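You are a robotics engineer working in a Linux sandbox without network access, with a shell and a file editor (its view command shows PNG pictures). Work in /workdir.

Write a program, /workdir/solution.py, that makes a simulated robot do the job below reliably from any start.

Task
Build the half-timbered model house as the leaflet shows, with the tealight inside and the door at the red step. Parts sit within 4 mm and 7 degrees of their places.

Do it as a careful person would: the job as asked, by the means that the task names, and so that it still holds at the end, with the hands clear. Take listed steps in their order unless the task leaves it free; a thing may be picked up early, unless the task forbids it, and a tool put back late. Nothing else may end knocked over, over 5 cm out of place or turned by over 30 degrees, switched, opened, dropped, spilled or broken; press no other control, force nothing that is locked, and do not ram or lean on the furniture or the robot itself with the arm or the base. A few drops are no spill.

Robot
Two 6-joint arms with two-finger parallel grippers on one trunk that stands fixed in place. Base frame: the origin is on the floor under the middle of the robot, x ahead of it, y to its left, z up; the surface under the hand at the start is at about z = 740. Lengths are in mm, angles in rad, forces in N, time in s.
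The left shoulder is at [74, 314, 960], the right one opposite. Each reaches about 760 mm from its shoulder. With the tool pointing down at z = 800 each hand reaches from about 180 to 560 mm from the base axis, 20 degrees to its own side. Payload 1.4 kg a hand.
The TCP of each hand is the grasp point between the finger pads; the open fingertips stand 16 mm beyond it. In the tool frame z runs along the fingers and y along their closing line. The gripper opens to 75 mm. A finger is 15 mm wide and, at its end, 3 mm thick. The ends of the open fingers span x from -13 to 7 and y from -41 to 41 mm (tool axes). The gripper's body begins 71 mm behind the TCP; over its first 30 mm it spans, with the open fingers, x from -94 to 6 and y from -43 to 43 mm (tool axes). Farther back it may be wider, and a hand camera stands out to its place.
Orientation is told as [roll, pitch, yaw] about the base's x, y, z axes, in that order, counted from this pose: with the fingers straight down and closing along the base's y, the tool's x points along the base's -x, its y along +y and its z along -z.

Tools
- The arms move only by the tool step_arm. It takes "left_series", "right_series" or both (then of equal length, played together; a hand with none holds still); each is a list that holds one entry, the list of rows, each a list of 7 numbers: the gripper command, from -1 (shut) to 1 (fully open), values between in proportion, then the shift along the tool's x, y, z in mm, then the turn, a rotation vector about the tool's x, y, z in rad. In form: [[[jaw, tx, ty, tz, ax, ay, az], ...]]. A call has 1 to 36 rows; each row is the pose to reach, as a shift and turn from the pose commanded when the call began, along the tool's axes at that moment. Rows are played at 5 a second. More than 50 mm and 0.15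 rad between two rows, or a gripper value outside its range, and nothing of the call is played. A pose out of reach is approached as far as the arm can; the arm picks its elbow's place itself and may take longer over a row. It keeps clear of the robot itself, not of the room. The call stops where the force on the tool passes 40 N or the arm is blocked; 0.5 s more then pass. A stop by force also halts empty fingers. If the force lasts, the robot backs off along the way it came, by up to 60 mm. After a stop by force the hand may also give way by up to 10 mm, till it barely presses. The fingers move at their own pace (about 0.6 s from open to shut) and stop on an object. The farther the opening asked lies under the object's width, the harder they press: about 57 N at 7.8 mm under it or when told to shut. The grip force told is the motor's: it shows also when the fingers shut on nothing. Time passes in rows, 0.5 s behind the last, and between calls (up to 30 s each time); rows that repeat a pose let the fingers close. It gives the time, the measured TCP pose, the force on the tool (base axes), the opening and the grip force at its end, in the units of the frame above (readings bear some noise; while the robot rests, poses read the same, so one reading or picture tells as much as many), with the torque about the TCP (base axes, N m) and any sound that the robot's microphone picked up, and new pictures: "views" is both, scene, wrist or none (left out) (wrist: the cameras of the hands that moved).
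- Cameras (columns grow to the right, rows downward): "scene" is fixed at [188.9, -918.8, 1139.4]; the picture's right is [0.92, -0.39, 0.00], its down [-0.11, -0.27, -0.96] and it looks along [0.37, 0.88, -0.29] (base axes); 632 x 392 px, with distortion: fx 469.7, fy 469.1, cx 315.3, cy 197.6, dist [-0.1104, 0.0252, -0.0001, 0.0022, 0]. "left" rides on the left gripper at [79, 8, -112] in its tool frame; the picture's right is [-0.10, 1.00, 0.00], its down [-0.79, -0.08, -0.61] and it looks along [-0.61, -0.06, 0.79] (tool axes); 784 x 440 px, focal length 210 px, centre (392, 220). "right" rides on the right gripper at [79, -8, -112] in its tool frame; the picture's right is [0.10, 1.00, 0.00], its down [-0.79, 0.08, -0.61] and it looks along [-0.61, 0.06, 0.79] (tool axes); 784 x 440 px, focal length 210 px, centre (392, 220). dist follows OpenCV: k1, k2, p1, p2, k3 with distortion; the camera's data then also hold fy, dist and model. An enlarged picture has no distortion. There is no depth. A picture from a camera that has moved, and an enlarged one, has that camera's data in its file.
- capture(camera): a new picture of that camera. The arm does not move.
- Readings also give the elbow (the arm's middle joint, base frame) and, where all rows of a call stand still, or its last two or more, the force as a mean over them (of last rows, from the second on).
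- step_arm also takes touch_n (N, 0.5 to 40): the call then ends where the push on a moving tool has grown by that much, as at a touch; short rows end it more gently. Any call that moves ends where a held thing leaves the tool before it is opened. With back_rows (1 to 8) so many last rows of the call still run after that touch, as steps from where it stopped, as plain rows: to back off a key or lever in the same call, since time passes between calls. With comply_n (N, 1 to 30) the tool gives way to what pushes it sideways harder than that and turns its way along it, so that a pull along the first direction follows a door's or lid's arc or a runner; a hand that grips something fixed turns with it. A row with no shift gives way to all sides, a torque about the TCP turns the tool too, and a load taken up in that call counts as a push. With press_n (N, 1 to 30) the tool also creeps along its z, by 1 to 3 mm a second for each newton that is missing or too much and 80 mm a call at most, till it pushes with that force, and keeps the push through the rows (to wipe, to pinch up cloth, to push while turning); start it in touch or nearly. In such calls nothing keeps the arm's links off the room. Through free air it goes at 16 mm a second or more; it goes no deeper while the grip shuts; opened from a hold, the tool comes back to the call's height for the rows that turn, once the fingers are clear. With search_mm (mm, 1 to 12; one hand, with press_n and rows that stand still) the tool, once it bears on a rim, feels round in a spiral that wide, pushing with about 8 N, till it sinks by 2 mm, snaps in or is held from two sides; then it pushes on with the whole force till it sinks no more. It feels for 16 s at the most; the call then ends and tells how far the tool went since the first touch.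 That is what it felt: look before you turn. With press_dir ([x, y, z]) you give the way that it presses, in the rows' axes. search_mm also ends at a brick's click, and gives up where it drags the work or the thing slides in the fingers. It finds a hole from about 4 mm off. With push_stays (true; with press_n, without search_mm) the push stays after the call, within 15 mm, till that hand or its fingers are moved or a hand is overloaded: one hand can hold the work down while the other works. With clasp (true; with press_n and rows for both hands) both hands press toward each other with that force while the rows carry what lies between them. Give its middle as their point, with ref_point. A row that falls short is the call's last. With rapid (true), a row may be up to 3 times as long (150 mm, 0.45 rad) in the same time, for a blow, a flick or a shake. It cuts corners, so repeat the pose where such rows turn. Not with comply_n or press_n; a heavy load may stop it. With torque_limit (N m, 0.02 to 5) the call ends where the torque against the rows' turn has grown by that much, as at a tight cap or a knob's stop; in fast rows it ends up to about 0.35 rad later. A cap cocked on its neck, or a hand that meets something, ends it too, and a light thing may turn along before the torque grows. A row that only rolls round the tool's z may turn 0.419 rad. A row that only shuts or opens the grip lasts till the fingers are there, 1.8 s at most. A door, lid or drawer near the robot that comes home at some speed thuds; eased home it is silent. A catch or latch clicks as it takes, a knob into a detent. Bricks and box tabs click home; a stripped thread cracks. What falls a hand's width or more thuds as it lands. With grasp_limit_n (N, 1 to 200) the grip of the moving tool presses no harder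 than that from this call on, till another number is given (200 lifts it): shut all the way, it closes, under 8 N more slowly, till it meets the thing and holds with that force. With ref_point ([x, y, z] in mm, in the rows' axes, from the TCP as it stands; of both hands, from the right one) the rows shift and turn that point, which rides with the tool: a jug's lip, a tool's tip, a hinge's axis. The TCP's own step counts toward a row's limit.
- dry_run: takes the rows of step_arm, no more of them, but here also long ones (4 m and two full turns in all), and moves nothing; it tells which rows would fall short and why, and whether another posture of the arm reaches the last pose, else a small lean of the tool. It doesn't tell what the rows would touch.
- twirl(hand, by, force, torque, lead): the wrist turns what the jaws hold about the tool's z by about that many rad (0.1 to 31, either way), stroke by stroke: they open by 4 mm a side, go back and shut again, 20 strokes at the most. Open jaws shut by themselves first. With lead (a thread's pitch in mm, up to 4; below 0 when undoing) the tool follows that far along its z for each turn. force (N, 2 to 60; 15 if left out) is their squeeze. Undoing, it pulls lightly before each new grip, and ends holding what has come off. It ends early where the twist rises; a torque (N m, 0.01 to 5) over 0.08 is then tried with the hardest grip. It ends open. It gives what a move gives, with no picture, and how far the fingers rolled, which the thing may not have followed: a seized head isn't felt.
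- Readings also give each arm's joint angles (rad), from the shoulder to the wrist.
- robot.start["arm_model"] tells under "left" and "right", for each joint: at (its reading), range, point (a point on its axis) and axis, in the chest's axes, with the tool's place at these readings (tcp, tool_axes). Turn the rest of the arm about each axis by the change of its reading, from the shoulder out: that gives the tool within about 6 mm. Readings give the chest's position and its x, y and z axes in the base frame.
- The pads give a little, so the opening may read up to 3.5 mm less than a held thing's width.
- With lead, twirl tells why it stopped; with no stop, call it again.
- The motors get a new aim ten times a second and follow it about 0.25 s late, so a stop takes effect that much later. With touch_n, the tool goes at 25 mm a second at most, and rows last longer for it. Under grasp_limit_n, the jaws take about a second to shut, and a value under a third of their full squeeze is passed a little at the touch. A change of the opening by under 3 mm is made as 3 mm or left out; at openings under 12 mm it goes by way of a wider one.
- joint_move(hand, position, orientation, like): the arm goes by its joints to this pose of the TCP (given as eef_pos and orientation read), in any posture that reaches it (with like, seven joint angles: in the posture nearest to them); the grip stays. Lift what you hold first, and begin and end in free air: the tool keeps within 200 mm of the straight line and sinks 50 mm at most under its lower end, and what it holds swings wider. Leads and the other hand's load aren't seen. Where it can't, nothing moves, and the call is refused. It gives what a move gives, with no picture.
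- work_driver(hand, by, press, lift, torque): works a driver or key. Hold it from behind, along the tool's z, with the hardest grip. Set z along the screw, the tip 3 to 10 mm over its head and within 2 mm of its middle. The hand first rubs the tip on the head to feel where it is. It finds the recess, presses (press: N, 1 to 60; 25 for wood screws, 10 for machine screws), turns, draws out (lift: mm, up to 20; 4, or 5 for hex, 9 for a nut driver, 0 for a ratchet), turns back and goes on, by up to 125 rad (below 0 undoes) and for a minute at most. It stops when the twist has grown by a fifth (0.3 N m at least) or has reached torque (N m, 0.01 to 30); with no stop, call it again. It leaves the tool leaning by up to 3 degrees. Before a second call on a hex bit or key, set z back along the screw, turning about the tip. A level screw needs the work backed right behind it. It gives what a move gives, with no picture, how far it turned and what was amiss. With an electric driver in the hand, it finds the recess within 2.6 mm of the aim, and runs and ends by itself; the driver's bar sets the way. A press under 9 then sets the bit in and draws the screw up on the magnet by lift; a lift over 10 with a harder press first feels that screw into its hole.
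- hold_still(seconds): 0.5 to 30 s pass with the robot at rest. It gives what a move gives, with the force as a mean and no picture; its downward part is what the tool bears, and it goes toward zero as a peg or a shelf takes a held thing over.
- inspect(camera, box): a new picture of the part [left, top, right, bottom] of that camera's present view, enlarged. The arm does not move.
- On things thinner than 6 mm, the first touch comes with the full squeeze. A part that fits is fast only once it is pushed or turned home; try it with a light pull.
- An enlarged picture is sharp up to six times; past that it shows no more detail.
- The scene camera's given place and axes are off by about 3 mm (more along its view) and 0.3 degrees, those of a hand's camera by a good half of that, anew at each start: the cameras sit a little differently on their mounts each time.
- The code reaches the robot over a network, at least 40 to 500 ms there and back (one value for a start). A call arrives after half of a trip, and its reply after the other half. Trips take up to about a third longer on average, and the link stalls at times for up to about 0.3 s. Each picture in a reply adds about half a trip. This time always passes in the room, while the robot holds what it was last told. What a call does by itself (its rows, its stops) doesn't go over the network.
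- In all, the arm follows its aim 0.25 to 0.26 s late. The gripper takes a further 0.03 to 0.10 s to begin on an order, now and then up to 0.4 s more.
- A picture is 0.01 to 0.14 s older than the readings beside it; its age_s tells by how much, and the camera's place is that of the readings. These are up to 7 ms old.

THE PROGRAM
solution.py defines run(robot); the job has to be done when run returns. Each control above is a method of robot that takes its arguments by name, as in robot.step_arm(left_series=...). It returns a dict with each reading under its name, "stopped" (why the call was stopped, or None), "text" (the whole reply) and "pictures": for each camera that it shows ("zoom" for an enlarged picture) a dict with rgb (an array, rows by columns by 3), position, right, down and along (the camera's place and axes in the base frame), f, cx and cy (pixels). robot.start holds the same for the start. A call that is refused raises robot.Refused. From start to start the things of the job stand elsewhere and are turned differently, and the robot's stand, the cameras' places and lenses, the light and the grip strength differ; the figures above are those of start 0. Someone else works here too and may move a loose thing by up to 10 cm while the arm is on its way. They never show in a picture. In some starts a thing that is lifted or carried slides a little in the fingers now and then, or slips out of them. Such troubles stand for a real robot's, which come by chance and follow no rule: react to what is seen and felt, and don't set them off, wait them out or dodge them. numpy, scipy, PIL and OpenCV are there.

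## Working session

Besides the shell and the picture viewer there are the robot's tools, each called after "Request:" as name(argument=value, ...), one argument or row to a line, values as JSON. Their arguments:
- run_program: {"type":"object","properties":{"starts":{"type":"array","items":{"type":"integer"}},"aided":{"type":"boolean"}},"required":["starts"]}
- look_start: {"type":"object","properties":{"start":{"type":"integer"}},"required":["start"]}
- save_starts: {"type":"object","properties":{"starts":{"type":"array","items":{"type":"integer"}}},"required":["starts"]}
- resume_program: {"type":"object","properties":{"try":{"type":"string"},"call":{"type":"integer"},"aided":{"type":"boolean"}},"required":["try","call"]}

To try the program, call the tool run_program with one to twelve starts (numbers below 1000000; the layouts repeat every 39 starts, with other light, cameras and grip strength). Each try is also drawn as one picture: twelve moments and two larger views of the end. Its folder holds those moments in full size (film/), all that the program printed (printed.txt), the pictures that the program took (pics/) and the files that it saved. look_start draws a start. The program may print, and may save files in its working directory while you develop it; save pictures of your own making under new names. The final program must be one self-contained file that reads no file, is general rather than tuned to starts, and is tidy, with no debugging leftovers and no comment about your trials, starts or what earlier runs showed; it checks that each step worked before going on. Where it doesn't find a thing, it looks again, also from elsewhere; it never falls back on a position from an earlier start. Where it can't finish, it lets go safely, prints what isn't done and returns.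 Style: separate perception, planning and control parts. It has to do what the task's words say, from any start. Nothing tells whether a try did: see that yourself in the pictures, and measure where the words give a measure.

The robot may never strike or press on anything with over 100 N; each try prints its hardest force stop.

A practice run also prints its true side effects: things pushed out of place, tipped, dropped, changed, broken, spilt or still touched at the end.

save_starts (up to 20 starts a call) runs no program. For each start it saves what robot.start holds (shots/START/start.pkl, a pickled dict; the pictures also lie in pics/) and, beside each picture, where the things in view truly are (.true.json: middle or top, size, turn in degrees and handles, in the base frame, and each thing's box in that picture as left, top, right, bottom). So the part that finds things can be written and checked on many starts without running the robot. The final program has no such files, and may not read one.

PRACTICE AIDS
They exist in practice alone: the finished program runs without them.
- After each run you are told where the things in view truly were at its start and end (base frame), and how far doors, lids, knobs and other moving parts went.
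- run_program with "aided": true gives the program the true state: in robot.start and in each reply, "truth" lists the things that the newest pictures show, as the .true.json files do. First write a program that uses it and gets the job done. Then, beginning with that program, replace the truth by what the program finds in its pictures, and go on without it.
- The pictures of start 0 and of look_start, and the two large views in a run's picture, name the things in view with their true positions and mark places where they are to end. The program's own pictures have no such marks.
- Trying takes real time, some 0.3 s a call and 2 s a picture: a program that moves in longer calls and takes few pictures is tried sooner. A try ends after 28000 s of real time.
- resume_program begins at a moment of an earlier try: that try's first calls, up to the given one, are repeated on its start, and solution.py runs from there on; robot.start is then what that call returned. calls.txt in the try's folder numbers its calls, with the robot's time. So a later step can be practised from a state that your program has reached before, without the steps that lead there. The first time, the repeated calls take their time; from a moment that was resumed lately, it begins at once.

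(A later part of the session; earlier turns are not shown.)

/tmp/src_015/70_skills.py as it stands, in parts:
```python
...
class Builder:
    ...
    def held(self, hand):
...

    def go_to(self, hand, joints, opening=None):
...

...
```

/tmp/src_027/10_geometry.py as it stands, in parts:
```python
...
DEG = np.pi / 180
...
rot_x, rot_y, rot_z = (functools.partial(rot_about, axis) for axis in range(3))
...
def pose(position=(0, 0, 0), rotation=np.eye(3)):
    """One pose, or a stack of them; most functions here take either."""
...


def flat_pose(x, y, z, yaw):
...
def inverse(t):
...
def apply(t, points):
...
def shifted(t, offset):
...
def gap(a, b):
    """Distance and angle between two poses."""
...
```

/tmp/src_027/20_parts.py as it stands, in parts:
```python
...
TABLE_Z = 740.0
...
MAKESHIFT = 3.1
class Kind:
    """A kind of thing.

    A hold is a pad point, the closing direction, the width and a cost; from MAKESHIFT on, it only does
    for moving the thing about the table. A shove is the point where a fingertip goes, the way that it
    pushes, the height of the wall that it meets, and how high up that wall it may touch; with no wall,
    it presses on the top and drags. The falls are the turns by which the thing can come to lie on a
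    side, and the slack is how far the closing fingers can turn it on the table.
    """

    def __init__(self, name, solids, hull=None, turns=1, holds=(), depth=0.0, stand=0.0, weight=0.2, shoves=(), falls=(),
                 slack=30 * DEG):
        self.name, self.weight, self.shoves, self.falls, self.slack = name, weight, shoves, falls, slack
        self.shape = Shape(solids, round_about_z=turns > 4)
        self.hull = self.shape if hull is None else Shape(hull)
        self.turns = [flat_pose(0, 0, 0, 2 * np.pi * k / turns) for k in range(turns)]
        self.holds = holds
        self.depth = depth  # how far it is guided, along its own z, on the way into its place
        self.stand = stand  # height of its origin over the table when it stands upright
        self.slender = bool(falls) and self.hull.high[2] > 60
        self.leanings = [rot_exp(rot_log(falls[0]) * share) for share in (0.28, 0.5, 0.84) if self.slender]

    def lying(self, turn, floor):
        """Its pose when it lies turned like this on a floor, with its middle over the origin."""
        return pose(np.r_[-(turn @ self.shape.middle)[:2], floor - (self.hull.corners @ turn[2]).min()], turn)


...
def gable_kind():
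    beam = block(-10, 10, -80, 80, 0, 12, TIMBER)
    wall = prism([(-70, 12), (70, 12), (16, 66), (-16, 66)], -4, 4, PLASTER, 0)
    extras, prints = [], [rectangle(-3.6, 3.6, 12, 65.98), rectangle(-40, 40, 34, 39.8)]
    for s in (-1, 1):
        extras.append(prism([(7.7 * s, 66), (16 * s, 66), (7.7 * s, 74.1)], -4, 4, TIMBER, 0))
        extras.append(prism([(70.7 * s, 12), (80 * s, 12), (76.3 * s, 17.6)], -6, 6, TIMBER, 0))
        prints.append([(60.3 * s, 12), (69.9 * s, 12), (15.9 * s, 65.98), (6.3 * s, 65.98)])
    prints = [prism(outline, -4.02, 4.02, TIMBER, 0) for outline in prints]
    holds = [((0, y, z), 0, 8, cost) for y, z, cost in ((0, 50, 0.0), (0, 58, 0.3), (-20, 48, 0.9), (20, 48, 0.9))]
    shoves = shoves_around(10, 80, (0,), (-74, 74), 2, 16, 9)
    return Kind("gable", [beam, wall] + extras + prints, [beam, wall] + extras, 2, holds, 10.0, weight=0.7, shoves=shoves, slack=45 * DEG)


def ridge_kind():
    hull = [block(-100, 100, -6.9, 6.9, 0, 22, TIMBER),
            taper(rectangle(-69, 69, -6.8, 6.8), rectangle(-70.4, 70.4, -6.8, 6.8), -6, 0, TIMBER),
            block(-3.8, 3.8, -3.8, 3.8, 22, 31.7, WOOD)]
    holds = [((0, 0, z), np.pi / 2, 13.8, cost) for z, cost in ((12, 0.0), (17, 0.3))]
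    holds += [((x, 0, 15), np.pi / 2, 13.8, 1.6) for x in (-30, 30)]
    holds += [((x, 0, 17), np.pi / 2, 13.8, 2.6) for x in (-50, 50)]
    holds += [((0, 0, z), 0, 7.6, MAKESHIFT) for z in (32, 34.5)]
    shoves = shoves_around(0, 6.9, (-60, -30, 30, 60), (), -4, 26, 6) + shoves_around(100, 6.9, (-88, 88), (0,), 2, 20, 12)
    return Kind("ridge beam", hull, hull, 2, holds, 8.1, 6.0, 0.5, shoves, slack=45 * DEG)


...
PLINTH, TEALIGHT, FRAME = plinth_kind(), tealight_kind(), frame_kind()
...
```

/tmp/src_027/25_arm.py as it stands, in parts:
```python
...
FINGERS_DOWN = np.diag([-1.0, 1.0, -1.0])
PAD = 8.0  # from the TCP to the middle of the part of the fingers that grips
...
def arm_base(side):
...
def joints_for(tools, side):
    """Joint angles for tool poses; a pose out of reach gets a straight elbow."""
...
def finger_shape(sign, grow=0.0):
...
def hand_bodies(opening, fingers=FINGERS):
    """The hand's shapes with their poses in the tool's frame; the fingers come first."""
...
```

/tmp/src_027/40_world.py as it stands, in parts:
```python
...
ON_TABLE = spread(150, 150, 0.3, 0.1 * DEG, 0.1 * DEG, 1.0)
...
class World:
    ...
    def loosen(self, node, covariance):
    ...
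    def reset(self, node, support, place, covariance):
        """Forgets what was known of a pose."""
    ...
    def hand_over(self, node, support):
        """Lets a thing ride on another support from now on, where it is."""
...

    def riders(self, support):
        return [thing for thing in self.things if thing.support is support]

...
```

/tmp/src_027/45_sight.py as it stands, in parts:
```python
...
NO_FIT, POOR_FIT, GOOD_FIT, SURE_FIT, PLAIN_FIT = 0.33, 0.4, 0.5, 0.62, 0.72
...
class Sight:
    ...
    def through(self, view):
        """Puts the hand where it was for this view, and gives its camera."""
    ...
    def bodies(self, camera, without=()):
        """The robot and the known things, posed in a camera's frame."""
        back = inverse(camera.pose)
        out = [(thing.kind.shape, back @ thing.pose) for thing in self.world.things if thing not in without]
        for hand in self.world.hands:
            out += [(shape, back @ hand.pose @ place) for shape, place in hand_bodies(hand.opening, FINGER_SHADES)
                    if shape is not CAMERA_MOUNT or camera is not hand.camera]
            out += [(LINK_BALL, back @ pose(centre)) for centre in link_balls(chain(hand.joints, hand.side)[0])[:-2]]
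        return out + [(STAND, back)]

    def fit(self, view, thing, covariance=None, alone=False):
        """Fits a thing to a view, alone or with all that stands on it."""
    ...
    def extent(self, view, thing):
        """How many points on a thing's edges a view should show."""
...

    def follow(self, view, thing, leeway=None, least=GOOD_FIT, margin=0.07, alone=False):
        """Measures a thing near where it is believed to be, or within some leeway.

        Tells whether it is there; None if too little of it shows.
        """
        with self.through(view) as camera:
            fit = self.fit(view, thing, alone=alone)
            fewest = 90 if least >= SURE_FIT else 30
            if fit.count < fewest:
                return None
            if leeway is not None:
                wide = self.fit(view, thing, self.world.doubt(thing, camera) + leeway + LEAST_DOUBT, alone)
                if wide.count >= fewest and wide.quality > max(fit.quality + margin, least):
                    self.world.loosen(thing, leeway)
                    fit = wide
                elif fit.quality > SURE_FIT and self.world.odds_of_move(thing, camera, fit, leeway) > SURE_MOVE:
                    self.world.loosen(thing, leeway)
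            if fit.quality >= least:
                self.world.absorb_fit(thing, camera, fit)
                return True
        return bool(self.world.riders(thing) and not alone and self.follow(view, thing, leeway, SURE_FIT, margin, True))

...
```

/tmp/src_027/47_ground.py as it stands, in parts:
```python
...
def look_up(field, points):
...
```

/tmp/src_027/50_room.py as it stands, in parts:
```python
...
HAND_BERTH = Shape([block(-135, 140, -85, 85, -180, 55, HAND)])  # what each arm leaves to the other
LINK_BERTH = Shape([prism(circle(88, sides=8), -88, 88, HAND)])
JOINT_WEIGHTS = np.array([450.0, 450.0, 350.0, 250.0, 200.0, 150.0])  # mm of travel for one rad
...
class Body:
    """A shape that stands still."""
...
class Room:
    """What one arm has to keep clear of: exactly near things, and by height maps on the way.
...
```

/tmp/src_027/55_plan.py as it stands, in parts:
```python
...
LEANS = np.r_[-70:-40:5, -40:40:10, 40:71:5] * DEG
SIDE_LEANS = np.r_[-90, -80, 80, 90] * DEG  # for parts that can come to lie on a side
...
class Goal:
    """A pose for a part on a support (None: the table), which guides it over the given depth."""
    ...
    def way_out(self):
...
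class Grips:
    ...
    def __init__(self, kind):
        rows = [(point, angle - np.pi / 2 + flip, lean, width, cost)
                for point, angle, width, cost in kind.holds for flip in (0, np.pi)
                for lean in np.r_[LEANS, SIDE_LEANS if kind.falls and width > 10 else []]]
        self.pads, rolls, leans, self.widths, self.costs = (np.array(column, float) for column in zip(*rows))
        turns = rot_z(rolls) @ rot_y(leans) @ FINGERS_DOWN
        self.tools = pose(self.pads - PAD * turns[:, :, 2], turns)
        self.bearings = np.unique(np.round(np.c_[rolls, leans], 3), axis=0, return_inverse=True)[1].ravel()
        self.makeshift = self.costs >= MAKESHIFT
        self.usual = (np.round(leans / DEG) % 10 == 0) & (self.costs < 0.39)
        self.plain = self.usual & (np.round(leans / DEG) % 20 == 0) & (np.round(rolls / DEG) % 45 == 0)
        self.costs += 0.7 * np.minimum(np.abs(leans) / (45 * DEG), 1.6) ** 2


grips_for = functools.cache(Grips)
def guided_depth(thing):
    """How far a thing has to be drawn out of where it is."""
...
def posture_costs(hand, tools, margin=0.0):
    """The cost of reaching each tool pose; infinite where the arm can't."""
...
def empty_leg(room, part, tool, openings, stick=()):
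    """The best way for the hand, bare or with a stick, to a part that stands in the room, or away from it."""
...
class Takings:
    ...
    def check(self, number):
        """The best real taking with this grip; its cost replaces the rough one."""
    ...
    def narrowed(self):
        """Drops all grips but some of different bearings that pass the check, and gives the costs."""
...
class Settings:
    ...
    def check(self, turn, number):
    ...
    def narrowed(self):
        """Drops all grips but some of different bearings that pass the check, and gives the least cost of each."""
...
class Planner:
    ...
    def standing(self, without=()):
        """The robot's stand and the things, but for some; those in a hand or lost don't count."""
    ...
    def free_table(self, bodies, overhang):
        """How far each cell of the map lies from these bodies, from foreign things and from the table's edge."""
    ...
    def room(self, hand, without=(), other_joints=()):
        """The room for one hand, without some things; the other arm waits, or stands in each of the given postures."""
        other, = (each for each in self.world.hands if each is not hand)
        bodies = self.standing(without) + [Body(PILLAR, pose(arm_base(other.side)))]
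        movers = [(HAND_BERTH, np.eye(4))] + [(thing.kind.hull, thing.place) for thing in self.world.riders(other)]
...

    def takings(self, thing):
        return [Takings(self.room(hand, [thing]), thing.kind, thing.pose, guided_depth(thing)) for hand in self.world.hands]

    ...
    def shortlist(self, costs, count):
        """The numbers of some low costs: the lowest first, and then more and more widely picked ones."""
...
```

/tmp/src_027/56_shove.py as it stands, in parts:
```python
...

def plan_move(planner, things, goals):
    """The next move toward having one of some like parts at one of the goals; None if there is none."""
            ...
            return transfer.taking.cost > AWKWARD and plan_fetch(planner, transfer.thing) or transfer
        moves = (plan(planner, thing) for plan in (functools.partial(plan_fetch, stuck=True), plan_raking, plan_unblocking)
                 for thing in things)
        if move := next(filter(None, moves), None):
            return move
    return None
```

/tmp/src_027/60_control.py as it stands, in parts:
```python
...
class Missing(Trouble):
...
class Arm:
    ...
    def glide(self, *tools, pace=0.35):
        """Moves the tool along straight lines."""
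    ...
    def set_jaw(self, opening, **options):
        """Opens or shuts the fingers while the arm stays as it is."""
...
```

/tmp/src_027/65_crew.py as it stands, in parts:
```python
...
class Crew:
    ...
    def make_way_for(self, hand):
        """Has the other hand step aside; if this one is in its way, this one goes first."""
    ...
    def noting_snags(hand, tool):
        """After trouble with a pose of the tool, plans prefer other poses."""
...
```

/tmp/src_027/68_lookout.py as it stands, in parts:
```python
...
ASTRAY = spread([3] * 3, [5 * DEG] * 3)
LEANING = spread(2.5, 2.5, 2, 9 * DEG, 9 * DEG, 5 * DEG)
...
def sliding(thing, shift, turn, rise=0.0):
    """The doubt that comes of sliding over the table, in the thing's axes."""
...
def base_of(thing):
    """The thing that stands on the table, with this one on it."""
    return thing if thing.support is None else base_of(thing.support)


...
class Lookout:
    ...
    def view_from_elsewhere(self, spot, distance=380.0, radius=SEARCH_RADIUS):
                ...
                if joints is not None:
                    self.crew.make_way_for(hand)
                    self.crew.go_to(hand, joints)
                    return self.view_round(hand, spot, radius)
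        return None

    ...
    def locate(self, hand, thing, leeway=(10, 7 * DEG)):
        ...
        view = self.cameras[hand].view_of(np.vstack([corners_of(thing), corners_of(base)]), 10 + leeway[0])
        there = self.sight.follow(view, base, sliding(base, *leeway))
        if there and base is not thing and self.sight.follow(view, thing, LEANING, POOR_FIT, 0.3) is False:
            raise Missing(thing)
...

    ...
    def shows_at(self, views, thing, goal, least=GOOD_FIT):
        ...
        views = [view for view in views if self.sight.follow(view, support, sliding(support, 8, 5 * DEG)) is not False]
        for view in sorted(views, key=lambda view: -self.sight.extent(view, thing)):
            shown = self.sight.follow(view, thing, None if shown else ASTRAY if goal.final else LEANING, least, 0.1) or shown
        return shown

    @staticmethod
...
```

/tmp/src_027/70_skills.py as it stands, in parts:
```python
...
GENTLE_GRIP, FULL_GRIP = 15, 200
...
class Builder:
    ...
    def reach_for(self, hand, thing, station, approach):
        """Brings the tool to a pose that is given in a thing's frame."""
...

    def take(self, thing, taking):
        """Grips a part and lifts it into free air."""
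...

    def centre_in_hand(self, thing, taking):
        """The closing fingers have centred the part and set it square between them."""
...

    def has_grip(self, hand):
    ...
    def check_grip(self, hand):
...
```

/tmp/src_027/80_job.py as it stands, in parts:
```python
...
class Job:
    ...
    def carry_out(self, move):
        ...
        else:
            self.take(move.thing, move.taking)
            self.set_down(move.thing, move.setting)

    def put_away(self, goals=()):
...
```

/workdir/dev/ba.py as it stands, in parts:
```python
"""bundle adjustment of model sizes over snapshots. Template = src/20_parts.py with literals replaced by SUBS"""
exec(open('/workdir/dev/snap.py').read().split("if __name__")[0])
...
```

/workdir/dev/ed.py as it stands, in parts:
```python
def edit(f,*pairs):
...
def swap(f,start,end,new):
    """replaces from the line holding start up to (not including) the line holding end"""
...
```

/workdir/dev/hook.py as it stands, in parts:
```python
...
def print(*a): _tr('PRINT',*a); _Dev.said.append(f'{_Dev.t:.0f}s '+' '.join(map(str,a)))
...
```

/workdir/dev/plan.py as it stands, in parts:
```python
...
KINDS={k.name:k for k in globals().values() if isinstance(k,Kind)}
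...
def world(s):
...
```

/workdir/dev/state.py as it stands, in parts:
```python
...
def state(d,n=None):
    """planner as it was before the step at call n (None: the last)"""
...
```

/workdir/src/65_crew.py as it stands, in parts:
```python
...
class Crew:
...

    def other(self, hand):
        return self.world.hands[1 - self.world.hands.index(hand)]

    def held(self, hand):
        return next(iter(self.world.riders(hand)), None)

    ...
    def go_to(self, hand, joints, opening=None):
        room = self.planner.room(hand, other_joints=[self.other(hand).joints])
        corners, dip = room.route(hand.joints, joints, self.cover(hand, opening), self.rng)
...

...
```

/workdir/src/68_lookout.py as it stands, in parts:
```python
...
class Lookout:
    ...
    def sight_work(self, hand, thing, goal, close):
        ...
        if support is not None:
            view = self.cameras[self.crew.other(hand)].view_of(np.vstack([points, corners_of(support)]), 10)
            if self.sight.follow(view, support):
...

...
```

```bash
cd /workdir && cat dev/mock.py; cat dev/state.py dev/ed.py; sed -n '/^def plan_fetch/,/^def plan_raking/p' src/56_shove.py; cat src/00_head.py
```

```text
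"""kinematic stand-in for the robot: python3 dev/mock.py LAYOUT [event=callno ...]"""
import os; os.environ['OPENBLAS_NUM_THREADS']='1'
exec(open('/workdir/dev/plan.py').read().split("def lean")[0])
class Mock:
    class Refused(Exception): pass
    def __init__(s,n,events={}):
        W,G=world(n); s.rng=np.random.default_rng(n); s.t=0; s.events=events; s.grabs=0
        s.things=W.things; s.plinth=W.things[0]
        for t in s.things:
            if t.support is None: t.place=flat_pose(*t.pose[:2,3],TABLE_Z+t.kind.stand,yaw_of(t.pose))
        s.h={h.name:h for h in W.hands}; s.mount={}; s.cmd={}; s.held={}
        for h in W.hands:
            h.errors[-6:]=0; s.mount[h.name]=h.camera.place@twist_pose(s.rng.normal(size=6)*[1,1,1,.002,.002,.002]); h.read_joints=np.array([-.5,.1,1.6,1.4,1.57,-.5]); h.update(); s.cmd[h.name]=forward(h.read_joints,h.side); h.opening=75.
        s.start=s.reply(); s.start['pictures']={n:s.render(n,[0,0,784,440]) for n in s.h}
    def reply(s,stopped=None):
        r=dict(stopped=stopped,text='',time_s=s.t)
        for n,h in s.h.items():
            T=forward(h.read_joints,h.side); r[n+'_eef_pos']=T[:3,3].tolist(); r[n+'_orientation']=Rotation.from_matrix(T[:3,:3]@FINGERS_DOWN).as_euler('xyz').tolist(); r[n+'_width']=round(h.opening,1); r[n+'_force']=[0,0,0]; r[n+'_joint angles']=[0]*7
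        return r
    def render(s,n,box):
        h=s.h[n]; z=784/(box[2]-box[0]); f=210*z; c=(np.array([392,220])-box[:2])*z; cam=h.camera.pose; back=inverse(cam); K=2
        im=np.full((440*K,784*K,3),140,np.uint8); D=np.zeros((440*K,784*K),np.float32)
        bodies=[(t.kind.shape,t.pose) for t in s.things]+[(sh,o.pose@p) for o in s.h.values() for sh,p in hand_bodies(o.opening) if sh is not CAMERA_MOUNT or o is not h]+[(TOP,np.eye(4))]
        for sh,p in bodies:
            T=back@p
            for so in sh.solids:
                P=apply(T,so.corners)
                for face,pl in zip(so.faces,so.planes):
                    nrm=T[:3,:3]@pl[:3]; d=nrm@P[face[0]]
                    if d>=0: continue
                    Q=P[face]
                    if Q[:,2].max()<5: continue
                    if Q[:,2].min()<5:
                        R=[]
                        for a,b in zip(Q,np.roll(Q,-1,0)):
                            if a[2]>=5: R.append(a)
                            if (a[2]>=5)!=(b[2]>=5): R.append(a+(b-a)*(5-a[2])/(b[2]-a[2]))
                        Q=np.array(R)
                    u=(f*Q[:,:2]/Q[:,2:]+c)*K-.5; lo=np.maximum(np.floor(u.min(0)),0).astype(int); hi=np.minimum(np.ceil(u.max(0))+1,(784*K,440*K)).astype(int)
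                    if (hi<=lo).any(): continue
                    X=np.arange(lo[0],hi[0],dtype=np.float32)[None]; Y=np.arange(lo[1],hi[1],dtype=np.float32)[:,None]
                    e=np.roll(u,-1,0)-u; sg=np.sign((u[:,0]*e[:,1]-u[:,1]*e[:,0]).sum()); m=True
                    for a,b in zip(u.astype(np.float32),(e*sg).astype(np.float32)): m=m&(b[0]*(Y-a[1])>=b[1]*(X-a[0]))
                    w=np.float32(nrm/d); inv=(w[0]*((X+.5)/K-np.float32(c[0]))/f+w[2])+w[1]*((Y+.5)/K-np.float32(c[1]))/f
                    Dv=D[lo[1]:hi[1],lo[0]:hi[0]]; m&=inv>Dv; Dv[m]=inv[m]
                    im[lo[1]:hi[1],lo[0]:hi[0]][m]=np.array(list(COLOURS.values())[so.colour])*(.78+.25*(p[:3,:3]@pl[:3])@[.4,.25,.88])
        told=forward(h.read_joints,h.side)@s.mount[n]
        return dict(rgb=cv2.resize(im,(784,440),interpolation=cv2.INTER_AREA),f=f,cx=c[0],cy=c[1],position=told[:3,3],right=told[:3,0],down=told[:3,1],along=told[:3,2])
    def inspect(s,camera,box): s.t+=.4; return dict(pictures=dict(zoom=s.render(camera,np.array(box,float))),text='',stopped=None)
    def hold_still(s,seconds): s.t+=seconds; return s.reply()
    def joint_move(s,hand,position,orientation,like=None):
        s.cmd[hand]=pose(position,Rotation.from_euler('xyz',orientation).as_matrix()@FINGERS_DOWN); s.t+=1; return s.reply()
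    def seats(s,t):
        out=[(s.plinth,pl@tu) for st in LEAFLET for k,pl in st if k is t.kind for tu in k.turns]
        return out+[(r,pl@pose(rotation=rot_z(a*np.pi/2))) for r in s.things for k,pl in RACKED.get(r.kind,()) if k.depth==t.kind.depth for a in range(4)]
    def let_go(s,n,rest=None):
        t=s.held.pop(n); T=t.pose
        for sup,pl in s.seats(t) if rest is None else ():
            d,a=gap(T,sup.pose@pl)
            if d<9 and a<20*DEG: t.support,t.place=sup,pl; return
        t.support,t.place=None,T if rest is None and T[2,2]<.9 else flat_pose(*T[:2,3],0,yaw_of(T))@(pose((0,0,TABLE_Z+t.kind.stand)) if rest is None else rest)
    def step_arm(s,**k):
        n='left' if 'left_series' in k else 'right'; h=s.h[n]; rows=np.array(k[n+'_series'][0]); assert len(rows)<=36; last=c0=s.cmd[n]
        for r in rows:
            T=c0@twist_pose(r[1:]); d,a=gap(last,T); assert d<=50 and a<=.15 and abs(r[0])<=1,(d,a,r); last=T
        s.cmd[n]=T; h.read_joints=joints_for(T,h.side)+s.rng.normal(size=6)*.0007; h.read_joints-=push_lead(h.read_joints,h.side,UP*(.3+(s.held[n].kind.weight if n in s.held else 0))); h.update(); s.t+=.8+.2*len(rows); want=(rows[-1,0]+1)*37.5
        if n in s.held:
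            t=s.held[n]; s.moves+=1
            if want>h.opening: s.let_go(n); h.opening=want
            else:
                ev=s.events.get(f'g{s.grabs}m{s.moves}')
                if ev=='slide': t.place=pose((0,0,PAD))@twist_pose(np.array([2,0,3,0,.12,0]))@pose((0,0,-PAD))@t.place
                if ev=='drop':
                    R=[t.kind.lying(r,TABLE_Z) for r in t.kind.falls] or [None]
                    s.let_go(n,R[s.rng.integers(len(R))]); t.place=next(p for k in range(999) if clearance([(t.kind.hull,np.eye(4))],(p:=shifted(t.place,np.r_[s.rng.normal(size=2)*k*2,0]))[None],[Body(o.kind.hull,o.pose) for o in s.things if o is not t])>8 and 230<p[0,3]<650); h.opening=0; return s.reply('the held thing left the tool')
                low=max([-(inverse(sup.pose@pl)@t.pose)[2,3] for sup,pl in s.seats(t) if gap(t.pose,sup.pose@pl)[0]<40 and gap(t.pose,sup.pose@pl)[1]<.4]+[TABLE_Z-corners_of(t)[:,2].min()])
                if low>0:
                    nr=t.pose[:3,2] if t.pose[2,2]>.5 else UP; Jn=tool_jacobian(h.joints,h.side).T@np.r_[nr,np.cross(t.pose[:3,3]-h.pose[:3,3],nr)]; h.read_joints=h.read_joints+Jn/STIFFNESS*low/(Jn@(Jn/STIFFNESS)); h.update()
        elif want<1 and h.opening>1:
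            h.opening=0; best=None
            for t in s.things:
                T=inverse(h.pose)@t.pose
                if np.linalg.norm(T[:3,3])>130: continue
                for pt,ang,w,_ in t.kind.holds:
                    d=apply(T,pt)-(0,0,PAD); ax=np.array([0,1.,0]) if ang is None else T[:3,:3]@(ang if np.ndim(ang) else [np.cos(ang),np.sin(ang),0])
                    c=np.linalg.norm(d)+8*(1-abs(ax[1]))
                    if c<12 and (best is None or c<best[0]): best=c,t,T,d,ax*np.sign(ax[1]),w
            if best:
                c,t,T,d,ax,w=best; cr=np.cross(ax,[0,1,0]); t.support=h; t.place=shifted(turned_about(T,d+(0,0,PAD),rot_exp(unit(cr)*np.arcsin(np.linalg.norm(cr)))),(0,-d[1],0)); s.held[n]=t; h.opening=w-1.5; s.grabs+=1; s.moves=0
                ev=s.events.get(f'g{s.grabs}')
                if ev: o=s.things[int(ev)]; o.place=shifted(turned_about(o.place,o.place[:3,3],rot_z(.3)),(-30,45,0))
        else: h.opening=want
        return s.reply()
TOP=Shape([block(150,990,-620,730,700,740,TABLE)])
if __name__=='__main__':
    exec(open('/workdir/dev/hook.py').read()); _Dev.snap='snap' in sys.argv
    n=int(sys.argv[1]); os.makedirs(f'/workdir/mock/{n}',exist_ok=True); os.chdir(f'/workdir/mock/{n}')
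    m=Mock(n,dict(a.split('=') for a in sys.argv[2:] if '=' in a))
    _wrap(Builder,'shove',before=lambda b,s:setattr(m,'shoving',s))
    def _pushed(*a):
        t=min((t for t in m.things if t.kind is m.shoving.thing.kind),key=lambda t:gap(t.pose,m.shoving.thing.pose)[0]); P=m.shoving.thing.pose; t.place=P@twist_pose(pose_twist(m.shoving.path[-1])*(1+.1*m.rng.normal(size=6)))@inverse(P)@t.place; t.place=flat_pose(*t.place[:2,3],TABLE_Z+t.kind.stand,yaw_of(t.place))
    _wrap(Arm,'push',after=_pushed)
    run(m)
    _bi.print('truly on plinth:',sum(t.support is m.plinth for t in m.things))
exec(open('/workdir/dev/snap.py').read().split("if __name__")[0])
def state(d,n=None):
    """planner as it was before the step at call n (None: the last)"""
    fs=sorted(glob.glob(f'/workdir/{d}/state/*.pkl')); f=fs[-1] if n is None else f'/workdir/{d}/state/{n:04d}.pkl'
    W,_,waiting,arms,cams=U(open(f,'rb')).load(); G=next(g for x in fs[::-1] if x<=f and (g:=U(open(x,'rb')).load()[1])); G.outlooks=[]
    PL=Planner(W); PL.ground=G; PL.waiting=waiting; return W,PL
def fp(p): return '(%.0f,%.0f,%.0f y%.0f)'%(*p[:3,3],yaw_of(p)/DEG)
def why(PL,t,goals):
    for tk in PL.takings(t):
        ok=np.flatnonzero(np.isfinite(tk.costs)); good=[k for k in ok[:80] if np.isfinite(tk.check(k).cost)]
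        print(t.kind.name,fp(t.pose),tk.room.hand.name,'rough',len(ok),'approach',sum(np.isfinite(x.approach.cost) for x in tk.checked.values()),'good',[(int(k),round(tk.costs[k],1)) for k in good][:8])
        for g in goals:
            S=Settings(tk.room,t.kind,g); ok=np.argwhere(np.isfinite(S.costs))[:80]; good=[(int(k),round(S.costs[u,k],1)) for u,k in ok if np.isfinite(S.check(u,k).cost)]
            print('   set',fp(g.pose),'rough',len(ok),'entry',sum(np.isfinite(x.entry.cost) for x in S.checked.values()),good[:8])
def goals_of(W,kind): return [Goal(W.things[0],pl,kind.depth,True) for st in LEAFLET for k,pl in st if k is kind]
def edit(f,*pairs):
    f='/workdir/'+f; s=open(f).read()
    for a,b in pairs:
        assert s.count(a)==1,(f,a,s.count(a))
        s=s.replace(a,b)
    open(f,'w').write(s)
def swap(f,start,end,new):
    """replaces from the line holding start up to (not including) the line holding end"""
    f='/workdir/'+f; s=open(f).read(); assert s.count(start)==1,(start,s.count(start)); i=s.rfind('\n',0,s.index(start))+1
    j=len(s) if end is None else s.rfind('\n',0,s.index(end,i+len(start)))+1
    open(f,'w').write(s[:i]+new+s[j:])
def plan_fetch(planner, thing, pusher=FINGERTIPS, stuck=False):
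    """The first of some shoves that bring a part to where it is easier to take; None if there are none.

    Stuck, the part can't be moved on from where it is, even if it can be taken there.
    """
    if thing.support is not None or thing.pose[2, 2] < 0.99 or not thing.kind.shoves:
        return None
    kind, rooms = thing.kind, [planner.room(hand, [thing]) for hand in planner.world.hands]
    shoves, leeway = shoves_for(kind), Leeway(planner.free_table(planner.standing([thing]), 0), kind)
    least_gap = min(leeway.at(spot_of(thing.pose), yaw_of(thing.pose)) - 3, 15)
    queue, order, seen = [], itertools.count(), set()

    def taking_cost(place):
        return min(Takings(room, kind, place, 0.0).least_cost() for room in rooms)

    def go_on_from(place, effort, first):
        spots, yaws = spot_of(place) + np.exp(1j * yaw_of(place)) * shoves.spots[:, 2::2], yaw_of(place) + shoves.yaws[:, 2::2]
        gaps = leeway.at(spots, yaws).min(1)
        numbers = np.flatnonzero(gaps >= least_gap)
        efforts = effort + shoves.efforts(numbers, gaps[numbers])
        for number, after, ease in zip(numbers, efforts, rough_ease(rooms, kind, place @ shoves.paths[numbers, -1])):
            heapq.heappush(queue, (after + ease, next(order), after, place, number, first))

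    present, best = taking_cost(thing.pose), None
    least = min(np.inf if stuck else present, OUT_OF_REACH + remoteness(thing.pose))
    go_on_from(thing.pose, 0.7, None)
    for _ in range(MOST_FETCH_TRIES):
        if not queue or queue[0][0] > least or len(seen) > MOST_FETCH_PLACES:
            break
        _, _, effort, before, number, first = heapq.heappop(queue)
        place = before @ shoves.paths[number, -1]
        key = pose_key(spot_of(place), yaw_of(place) * (not kind.shape.round_about_z))
        if key not in seen and (shove := hand_for_shove(rooms, thing, before, number, pusher)):
            seen.add(key)
            go_on_from(place, effort, first or shove)
            taking = taking_cost(place)
            cost = effort + min(taking if taking < present - 1 else np.inf, OUT_OF_REACH + remoteness(place))
            if cost < least:
                best = first or shove
                least = best.cost = cost
    return best


class Raking:
    """A hand takes a post, and shoves a part with it."""

    def __init__(self, thing, post, taking):
        self.thing, self.post, self.taking = thing, post, taking


def plan_raking(planner, thing):
"""Builds the half-timbered model house with two camera-guided arms."""

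import os

os.environ.setdefault("OPENBLAS_NUM_THREADS", "1")

import contextlib
import functools
import heapq
import itertools

import cv2
import numpy as np
from scipy.optimize import linear_sum_assignment, linprog
from scipy.sparse.csgraph import dijkstra
from scipy.spatial.transform import Rotation
```

```bash
cd /workdir && cat > /tmp/e1.py <<'E'
exec(open('/workdir/dev/ed.py').read())
edit('src/20_parts.py',
('''it presses on the top and drags. The falls are the turns by which the thing can come to lie on a
    side, and the slack is how far the closing fingers can turn it on the table.
    """

    def __init__(self, name, solids, hull=None, turns=1, holds=(), depth=0.0, stand=0.0, weight=0.2, shoves=(), falls=(),
                 slack=30 * DEG):
''','''it presses on the top and drags. The falls are the turns by which the thing can come to lie on a
    side; fallen holds are told for the thing as it lies after the first of them. The slack is how far
    the closing fingers can turn it on the table.
    """

    def __init__(self, name, solids, hull=None, turns=1, holds=(), depth=0.0, stand=0.0, weight=0.2, shoves=(), falls=(),
                 fallen_holds=(), slack=30 * DEG):
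'''),
("        self.holds = holds\n","        self.holds, self.fallen_holds = holds, fallen_holds\n"),
('''    return Kind("gable", [beam, wall] + extras + prints, [beam, wall] + extras, 2, holds, 10.0, weight=0.7, shoves=shoves, slack=45 * DEG)
''','''    ledges = [((6, y, z), 0, 12, MAKESHIFT + cost) for y in (-45, 45) for z, cost in ((12.7, 0.0), (15.3, 0.8))]
    return Kind("gable", [beam, wall] + extras + prints, [beam, wall] + extras, 2, holds, 10.0, weight=0.7, shoves=shoves,
                falls=[rot_y(95.5 * DEG)], fallen_holds=ledges, slack=45 * DEG)
'''),
('''    return Kind("ridge beam", hull, hull, 2, holds, 8.1, 6.0, 0.5, shoves, slack=45 * DEG)
''','''    across = [((x, -8, z), np.pi / 2, 28, MAKESHIFT + cost) for x in (-55, 55) for z, cost in ((3.0, 0.0), (5.7, 0.3))]
    return Kind("ridge beam", hull, hull, 2, holds, 8.1, 6.0, 0.5, shoves, [rot_x(np.pi / 2)], across, 45 * DEG)
'''))
swap('src/55_plan.py','        rows = [(point, angle - np.pi / 2 + flip, lean, width, cost)','        self.makeshift = self.costs >= MAKESHIFT','''        leans = np.r_[LEANS, SIDE_LEANS if kind.falls and not kind.fallen_holds else []]
        rows = [(point, angle - np.pi / 2 + flip, lean, width, cost, fallen)
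                for fallen, holds in enumerate((kind.holds, kind.fallen_holds)) for point, angle, width, cost in holds
                for flip in (0, np.pi) for lean in (leans if width > 10 else LEANS)]
        pads, rolls, leans, self.widths, self.costs, fallen = (np.array(column, float) for column in zip(*rows))
        turns = rot_z(rolls) @ rot_y(leans) @ FINGERS_DOWN
        self.tools = pose(pads - PAD * turns[:, :, 2], turns)
        if kind.fallen_holds:
            self.tools[fallen > 0] = pose(rotation=np.round(kind.falls[0]).T) @ self.tools[fallen > 0]
        self.pads = apply(self.tools, (0, 0, PAD))
        self.bearings = np.unique(np.round(np.c_[rolls, leans, fallen], 3), axis=0, return_inverse=True)[1].ravel()
''')
edit('src/55_plan.py',
('''        other, = (each for each in self.world.hands if each is not hand)
''','''        other = self.world.other(hand)
'''),
('''    def takings(self, thing):
''','''    def room_beside(self, hand, thing, tool, width):
        """The room for a hand that works on a part in the other hand, whose tool stands at this pose."""
        room = self.room(hand, [thing], [joints_for(tool, -hand.side)])
        other = [Body(shape, tool @ inner) for shape, inner in hand_bodies(width, FINGER_BERTHS)]
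        return Room(hand, room.floor, self.standing([thing]) + other, room.heights)

    def takings(self, thing):
'''))
edit('src/50_room.py',('LINK_BERTH = ','FINGER_BERTHS = {sign: finger_shape(sign, 20.0) for sign in (-1, 1)}\nLINK_BERTH = '))
edit('src/40_world.py',('''    def riders(self, support):
''','''    def other(self, hand):
        return self.hands[1 - self.hands.index(hand)]

    def riders(self, support):
'''))
edit('src/65_crew.py',('''    def other(self, hand):
        return self.world.hands[1 - self.world.hands.index(hand)]

''',''))
import re
for f in ('65_crew','68_lookout','70_skills','80_job'):
    p=f'/workdir/src/{f}.py'; s=open(p).read(); s=s.replace('self.crew.other(','self.world.other(').replace('self.other(','self.world.other('); open(p,'w').write(s)
edit('src/56_shove.py',
('''def plan_move(planner, things, goals):''','''class Handing:
    """One hand picks a fallen part up and holds it out; the other takes it over by a proper hold."""

    def __init__(self, planner, thing, picking, place, grip, width, cost):
        self.thing, self.picking, self.held_out = thing, picking, place @ picking.grip
        self.hand, self.grip, self.station, self.width = planner.world.other(picking.hand), grip, grip, width
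        part, tool = Body(thing.kind.hull, place), place @ grip
        self.approach = empty_leg(planner.room_beside(self.hand, thing, self.held_out, picking.width), part, tool, [(width + 26, 0.0)])
        self.retreat = empty_leg(planner.room_beside(picking.hand, thing, tool, width), part, self.held_out, [(picking.width + 20, 0.0)])
        self.cost = cost + picking.cost + self.approach.cost + self.retreat.cost


def handings_after(planner, thing, picking):
    """Some ways to go on from picking a part up."""
    def costs_for(hand, tools):
        return posture_costs(hand, tools) + posture_costs(hand, tools @ pose((0, 0, -HANDING_LEG)))

    grips, count = grips_for(thing.kind), 30000
    places = pose(planner.rng.uniform(*HANDING_ZONE, (count, 3)), Rotation.random(count, planner.rng).as_matrix())
    giving = costs_for(picking.hand, places @ picking.grip)
    best, numbers = np.argsort(giving)[:3000], np.flatnonzero(grips.usual)
    costs = costs_for(planner.world.other(picking.hand), places[best, None] @ grips.tools[numbers])
    costs += giving[best, None] + grips.costs[numbers]
    for i, k in zip(*np.unravel_index(np.array(planner.shortlist(costs.ravel(), 18), int), costs.shape)):
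        yield Handing(planner, thing, picking, places[best[i]], grips.tools[numbers[k]], grips.widths[numbers[k]], costs[i, k])


def plan_handing(planner, thing):
    """A way to get a proper hold on a part that lies on it; None if there is none."""
    if not thing.kind.fallen_holds or thing.pose[2, 2] > 0.9:
        return None
    pickings = [each.check(number) for each in planner.takings(thing) for number in np.flatnonzero(np.isfinite(each.narrowed()))]
    best = None
    for picking in sorted(pickings, key=lambda each: each.cost)[:8]:
        for handing in handings_after(planner, thing, picking):
            if handing.cost < (best.cost if best else np.inf):
                best = handing
        if best and best.cost < picking.cost + 3:
            break
    return best


def plan_move(planner, things, goals):'''),
('''        moves = (plan(planner, thing) for plan in (functools.partial(plan_fetch, stuck=True), plan_raking, plan_unblocking)
                 for thing in things)
''','''        plans = plan_handing, functools.partial(plan_fetch, stuck=True), plan_raking, plan_unblocking
        moves = (plan(planner, thing) for plan in plans for thing in things)
'''))
E
python3 /tmp/e1.py; sed -n 1,14p src/56_shove.py; sed -n '/^def plan_raking/,/^class Handing/p' src/56_shove.py; grep -n "other(" src/*.py dev/*.py | cut -c1-140; grep -n "def apply" -A8 src/10_geometry.py; sed -n '1,/^def lean/p' dev/plan.py
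```

```text
# ======================================================================
# Planning: shoving a thing over the table, with the shut fingertips or with a stick
# ======================================================================

SHOVE_LENGTHS = (40.0, 85.0)
SHOVE_SHARES = np.linspace(0, 1, 7)
SHOVE_GAP = 4.0  # from the fingertips to the wall before they push
YAW_STEPS = 48
TIPS = np.vstack([finger.outline[finger.outline[:, 2] > -35][::2, :3] for finger in FINGERS.values()])
SHOVE_REACH = 735.0
MOST_FETCH_TRIES, MOST_FETCH_PLACES = 1500, 80
TIGHT_ALLOWANCE = 2.5
AWKWARD = 5.0  # a taking that costs more is worth a shove first
LANE = Shape([block(-40, 220, -90, 90, -10, 100, HAND)])  # the room that a leaning hand needs before a part
def plan_raking(planner, thing):
    """How to bring a part nearer that the fingers can't get at; None if no post helps."""
    grips, ways, best = grips_for(CORNER_POST), {}, (np.inf, None)
    for post in planner.world.things:
        if post.kind is CORNER_POST and post.known and not post.built:
            for takings, number in itertools.product(planner.takings(post), np.flatnonzero(grips.plain & (grips.pads[:, 2] > 65))):
                if np.isfinite(takings.costs[number]) and np.isfinite((taking := takings.check(number)).cost):
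                    ways.setdefault((taking.hand, round(taking.grip[2, 0], 2)), []).append(Raking(thing, post, taking))
    for raking in (min(alike, key=lambda each: each.taking.cost) for alike in ways.values()):
        if shove := plan_fetch(planner, thing, Pusher(raking.taking.hand, CORNER_POST, inverse(raking.taking.grip))):
            best = min(best, (shove.cost + raking.taking.cost, raking), key=lambda each: each[0])
    return best[1]


def plan_unblocking(planner, thing):
    """A move that takes a loose part out from between an arm and a part that it can't get at; None if there is none."""
    spot = thing.pose[:3, 3]
    home = min((arm_base(hand.side) - spot for hand in planner.world.hands), key=np.linalg.norm)
    lane = Body(LANE, flat_pose(*spot[:2], TABLE_Z, np.arctan2(home[1], home[0])))
    loose = [each for each in planner.loose_parts()
             if each is not thing and clearance([(each.kind.hull, np.eye(4))], each.pose[None], [lane]) < 0]
    for each in sorted(loose, key=lambda each: gap(each.pose, thing.pose)[0]):
        if move := planner.clearing(each, [lane]) or plan_fetch(planner, each):
            return move
    return None


class Handing:
src/40_world.py:206:    def other(self, hand):
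src/55_plan.py:316:        other = self.world.other(hand)
src/56_shove.py:275:        self.hand, self.grip, self.station, self.width = planner.world.other(picking.hand), grip, grip, width
src/56_shove.py:291:    costs = costs_for(planner.world.other(picking.hand), places[best, None] @ grips.tools[numbers])
src/65_crew.py:22:        room = self.planner.room(hand, other_joints=[self.world.other(hand).joints])
src/65_crew.py:36:            self.step_aside(self.world.other(hand))
src/65_crew.py:39:            self.step_aside(self.world.other(hand))
src/65_crew.py:43:        watcher, goal = self.world.other(hand), setting.goal
src/68_lookout.py:156:            view = self.cameras[self.world.other(hand)].view_of(np.vstack([points, corners_of(support)]), 10)
src/68_lookout.py:198:        views = [self.cameras[each].view_of(points) for each in (hand, self.world.other(hand))]
46:def apply(t, points):
47-    moved = np.asarray(points, float) @ np.swapaxes(t[..., :3, :3], -1, -2)
48-    return moved + (t[..., None, :3, 3] if np.ndim(points) > 1 else t[..., :3, 3])
49-
50-
51-def shifted(t, offset):
52-    return pose(t[..., :3, 3] + offset, t[..., :3, :3])
53-
54-
exec(open('/workdir/dev/surv.py').read().split("if __name__")[0])
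KINDS={k.name:k for k in globals().values() if isinstance(k,Kind)}
class P(pickle.Pickler):
    def persistent_id(s,o): return o.name if isinstance(o,Kind) else '#'+o.__name__ if isinstance(o,type) and o.__module__==Kind.__module__ else None
class U(pickle.Unpickler):
    def persistent_load(s,n): return globals()[n[1:]] if n[0]=='#' else KINDS[n]
def world(s):
    f=f'/workdir/cache/w{s}.pkl'
    if not os.path.exists(f):
        W,V=load(s); S,out=survey(W,V); G=Ground(S,V); G.outlooks=None; P(open(f,'wb')).dump((W,G))
    W,G=U(open(f,"rb")).load()
    for t in W.things: t.__dict__.pop("built",0); t.seat=None; t.futile=set(); t.haunts=[]; t.fumbles=0
    return W,G
def lean(T): return np.arccos(-T[2,2])/DEG
```

```bash
cd /workdir && cat > /tmp/e2.py <<'E'
exec(open('/workdir/dev/ed.py').read())
s=open('/workdir/src/56_shove.py').read(); i=s.index('class Handing:')
open('/workdir/src/56_shove.py','w').write(s[:i].rstrip()+'\n')
open('/workdir/src/58_move.py','w').write('''# ======================================================================
# Planning: passing a fallen part from hand to hand, and the choice of the next move
# ======================================================================

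HANDING_ZONE = np.array([[260.0, -90.0, 1000.0], [460.0, 90.0, 1130.0]])
HANDING_LEG = 110.0  # about how far each hand has to draw back to be clear of the other


'''+s[i:].replace("a part that lies on it;","a part that has fallen over;"))
edit('src/68_lookout.py',
('''    """The thing that stands on the table, with this one on it."""
    return thing if thing.support is None else base_of(thing.support)
''','''    """The thing that stands on the table or is in a hand, with this one on it."""
    return base_of(thing.support) if isinstance(thing.support, Thing) else thing
'''),
('''        there = self.sight.follow(view, base, sliding(base, *leeway))
''','''        there = self.sight.follow(view, base, (sliding if base.support is None else between_pads)(base, *leeway))
'''),
('''        for view in sorted(views, key=lambda view: -self.sight.extent(view, thing)):
            shown = self.sight.follow(view, thing, None if shown else ASTRAY if goal.final else LEANING, least, 0.1) or shown
''','''        for view in sorted(views, key=lambda view: -self.sight.extent(view, thing)):
            leeway = None if shown else ASTRAY if goal.final else LEANING
            shown = self.sight.follow(view, thing, leeway, least, 0.1, witnesses=[each for each in views if each is not view]) or shown
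'''))
edit('src/45_sight.py',
('''    def follow(self, view, thing, leeway=None, least=GOOD_FIT, margin=0.07, alone=False):
        """Measures a thing near where it is believed to be, or within some leeway.
''','''    def belies(self, view, thing, moved):
        """Whether a view shows a thing well where it is believed to be, and far worse at another pose."""
        with self.through(view):
            here, place = self.fit(view, thing), thing.place
            thing.place = place @ inverse(thing.pose) @ moved
            there, thing.place = self.fit(view, thing), place
        return here.count >= 90 and here.quality > max(PLAIN_FIT, there.quality + 0.2)

    def follow(self, view, thing, leeway=None, least=GOOD_FIT, margin=0.07, alone=False, witnesses=()):
        """Measures a thing near where it is believed to be, or within some leeway unless other views belie that.
'''),
('''                if wide.count >= fewest and wide.quality > max(fit.quality + margin, least):
''','''                if (wide.count >= fewest and wide.quality > max(fit.quality + margin, least)
                        and not any(self.belies(other, thing, camera.pose @ wide.place) for other in witnesses)):
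'''))
edit('src/70_skills.py',
('''        self.crew.make_way_for(hand)
        self.crew.go_to(hand, joints_for(shifted(thing.pose @ station, way), hand.side), approach.opening)
''','''        if thing.support not in self.world.hands:
            self.crew.make_way_for(hand)
        self.crew.go_to(hand, joints_for(shifted(thing.pose @ station, way), hand.side), approach.opening)
'''))
swap('src/70_skills.py','    def take(self, thing, taking):','    def centre_in_hand(','''    def grip(self, thing, taking):
        """Shuts the fingers on a part."""
        hand, arm = taking.hand, self.arms[taking.hand]
        self.reach_for(hand, thing, taking.station, taking.approach)
        arm.set_jaw(0, grasp_limit_n=GENTLE_GRIP if thing.kind is TEALIGHT else FULL_GRIP)
        if not max(taking.width - 5.5, 1.0) < hand.opening < taking.width + 3:
            arm.set_jaw(taking.approach.opening)
            arm.glide(shifted(hand.pose, taking.approach.corners[-1]))
            self.world.loosen(base_of(thing), sliding(base_of(thing), 4, 4 * DEG))
            raise Missing(thing)
        if isinstance(thing.support, Thing):
            self.world.loosen(thing.support, sliding(thing.support, 1.0, 0.5 * DEG))
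        self.world.hand_over(thing, hand)
        self.centre_in_hand(thing, taking)
        self.gripped = hand.opening

    def take(self, thing, taking):
        """Grips a part and lifts it into free air."""
        hand = taking.hand
        thing.haunts, thing.fumbles = [Goal(thing.support, thing.place, guided_depth(thing))] * (thing.support is not None), 0
        self.grip(thing, taking)
        lift = [shifted(hand.pose, corner) for corner in taking.lift.corners]
        with self.crew.way_out(hand, lift[-1]):
            self.arms[hand].glide(*lift)
        self.check_grip(hand)

    def pass_on(self, thing, handing):
        """Holds a part out for the other hand, and lets go once that has it."""
        giver, arm = thing.support, self.arms[thing.support]
        self.crew.go_to(giver, joints_for(handing.held_out, giver.side))
        self.check_grip(giver)
        self.grip(thing, handing)
        arm.set_jaw(handing.retreat.opening)
        arm.glide(shifted(giver.pose, handing.retreat.corners[-1]))

''')
edit('src/80_job.py',
('''        for hand in self.world.hands:
            if self.crew.held(hand) and not self.builder.has_grip(hand):
                lost = self.crew.held(hand)
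        return lost and''','''        for hand in self.world.hands:
            if (held := self.crew.held(hand)) and not self.builder.has_grip(hand):
                lost = held
            elif held is lost:
                lost = None
        return lost and'''),
('''        else:
            self.take(move.thing, move.taking)
''','''        elif isinstance(move, Handing):
            self.take(move.thing, move.picking)
            with self.crew.noting_snags(move.hand, move.held_out @ inverse(move.picking.grip) @ move.grip):
                self.builder.pass_on(move.thing, move)
        else:
            self.take(move.thing, move.taking)
'''))
E
python3 /tmp/e2.py; cat build.sh; cat > /tmp/h1.py <<'E'
exec(open('/workdir/dev/state.py').read())
import time
W,PL=state('runs/027_start195',sorted(int(f[-8:-4]) for f in glob.glob('/workdir/runs/027_start195/state/*.pkl'))[-9])
print([t.kind.name for t in W.things if not t.built and t.kind.holds]); rng=np.random.default_rng(0)
kind=KINDS[sys.argv[1]]; t=[t for t in W.things if t.kind is kind][-1]; t.seat=None
ok=0
for trial in range(int(sys.argv[2])):
    free=PL.free_table(PL.standing([t]),0)
    while True:
        place=flat_pose(rng.uniform(220,600),rng.uniform(-400,400),0,rng.uniform(-3.14,3.14))@kind.lying(kind.falls[0],TABLE_Z)
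        if look_up(free,apply(place,kind.hull.cover)).min()>2 and np.linalg.norm(place[:2,3]-W.things[0].pose[:2,3])<330: break
    W.reset(t,None,place,ON_TABLE); t0=time.process_time(); h=plan_handing(PL,t)
    m=apply(place,kind.shape.middle); r=min(np.linalg.norm(m[:2]-arm_base(s)[:2]) for s in (-1,1)); np_=sum(np.isfinite(x.narrowed()).sum() for x in PL.takings(t))
    print(np.round(m[:2]),'r %.0f'%r,'gap %.0f'%look_up(free,apply(place,kind.hull.cover)).min(),'picks',np_,h and (h.picking.hand.name,'%.1f %.1f'%(h.picking.cost,h.cost),'lean %.0f'%np.degrees(np.arccos(-(place@h.picking.station)[2,2])),'slack %.0f'%(gap(h.picking.grip,h.picking.station)[1]/DEG),np.round(h.held_out[:3,3]).tolist(),'%.0f %.0f'%(np.linalg.norm(h.approach.corners[-1]),np.linalg.norm(h.retreat.corners[-1]))),'%.1fs'%(time.process_time()-t0)); ok+=bool(h)
print(ok)
E
./build.sh; python3 /tmp/h1.py gable 24
```

```text
#!/bin/bash
# ./build.sh [extra dev files...]  -> solution.py
cd /workdir; : > solution.py; first=1
for f in src/*.py "$@"; do [ $first = 1 ] || printf '\n\n' >> solution.py; first=0; cat $f >> solution.py; done
python3 -m py_compile solution.py
['door panel', 'timber frame', 'roof half', 'roof half', 'gable', 'gable', 'ridge beam', 'chimney']
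[287. 291.] r 227 gap 25 picks 20 ('left', '3.7 6.4', 'lean 5', 'slack 0', [466.0, 36.0, 1038.0], '66 108') 3.0s
[311. 301.] r 251 gap 5 picks 20 ('left', '3.2 4.0', 'lean 5', 'slack 0', [376.0, -8.0, 1178.0], '78 108') 3.2s
[277. 378.] r 230 gap 14 picks 17 ('left', '3.2 4.7', 'lean 5', 'slack 0', [387.0, -12.0, 1029.0], '78 108') 3.0s
[508.  10.] r 534 gap 10 picks 33 ('right', '4.1 5.2', 'lean 21', 'slack 0', [365.0, -30.0, 1069.0], '90 114') 3.7s
[245. 273.] r 187 gap 20 picks 17 ('left', '4.7 6.5', 'lean 11', 'slack 0', [410.0, -4.0, 1060.0], '72 102') 5.4s
[ 224. -108.] r 252 gap 10 picks 20 ('right', '3.6 5.0', 'lean 5', 'slack 0', [294.0, 31.0, 1053.0], '78 108') 3.0s
[555.   9.] r 574 gap 10 picks 11 ('right', '4.5 8.1', 'lean 40', 'slack 0', [290.0, 70.0, 1033.0], '72 132') 4.2s
[287. -90.] r 310 gap 10 picks 29 ('right', '3.2 4.6', 'lean 5', 'slack 0', [233.0, -44.0, 1027.0], '84 108') 2.5s
[527.  -9.] r 550 gap 10 picks 32 ('right', '4.1 5.1', 'lean 21', 'slack 0', [293.0, 2.0, 1116.0], '84 114') 2.6s
[290. 370.] r 240 gap 22 picks 8 ('left', '3.8 6.5', 'lean 5', 'slack 0', [310.0, -12.0, 1024.0], '72 102') 1.7s
[ 353. -263.] r 296 gap 5 picks 18 ('right', '3.2 5.7', 'lean 5', 'slack 0', [384.0, 51.0, 1041.0], '66 102') 2.2s
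[292. 290.] r 233 gap 25 picks 20 ('left', '3.6 6.5', 'lean 5', 'slack 0', [440.0, -2.0, 1044.0], '72 90') 1.6s
[532.  68.] r 526 gap 37 picks 22 ('left', '3.2 4.1', 'lean 5', 'slack 0', [436.0, 9.0, 1115.0], '78 102') 2.4s
[294. 356.] r 240 gap 15 picks 20 ('left', '3.8 6.1', 'lean 5', 'slack 0', [377.0, -5.0, 1049.0], '84 108') 2.6s
[558. 105.] r 534 gap 15 picks 17 ('left', '4.4 6.4', 'lean 30', 'slack 0', [449.0, 4.0, 1173.0], '72 120') 2.4s
[294. 377.] r 247 gap 5 picks 18 ('left', '3.5 4.9', 'lean 5', 'slack 0', [269.0, -62.0, 1047.0], '78 108') 2.0s
[ 290. -163.] r 267 gap 35 picks 21 ('right', '3.2 4.0', 'lean 5', 'slack 0', [387.0, 46.0, 1143.0], '78 102') 2.6s
[ 278. -241.] r 226 gap 7 picks 20 ('right', '3.2 4.6', 'lean 5', 'slack 0', [274.0, 15.0, 1076.0], '78 108') 2.5s
[ 336. -215.] r 289 gap 11 picks 20 ('right', '4.0 5.2', 'lean 11', 'slack 0', [319.0, -51.0, 1150.0], '78 108') 3.4s
[283. 246.] r 229 gap 15 picks 20 ('left', '3.5 5.6', 'lean 5', 'slack 0', [290.0, 113.0, 982.0], '72 168') 1.8s
[522.  71.] r 516 gap 5 picks 11 ('left', '3.3 5.1', 'lean 5', 'slack 0', [366.0, -33.0, 1005.0], '78 102') 1.8s
[ 252. -142.] r 249 gap 35 picks 29 ('right', '3.2 4.0', 'lean 5', 'slack 0', [339.0, -70.0, 1168.0], '78 108') 2.6s
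[ 290. -206.] r 249 gap 10 picks 17 ('right', '3.2 4.0', 'lean 5', 'slack 0', [444.0, 1.0, 1154.0], '78 102') 1.3s
[340. -99.] r 345 gap 21 picks 26 ('right', '3.2 5.6', 'lean 5', 'slack 0', [362.0, -4.0, 1062.0], '72 96') 2.6s
24
```

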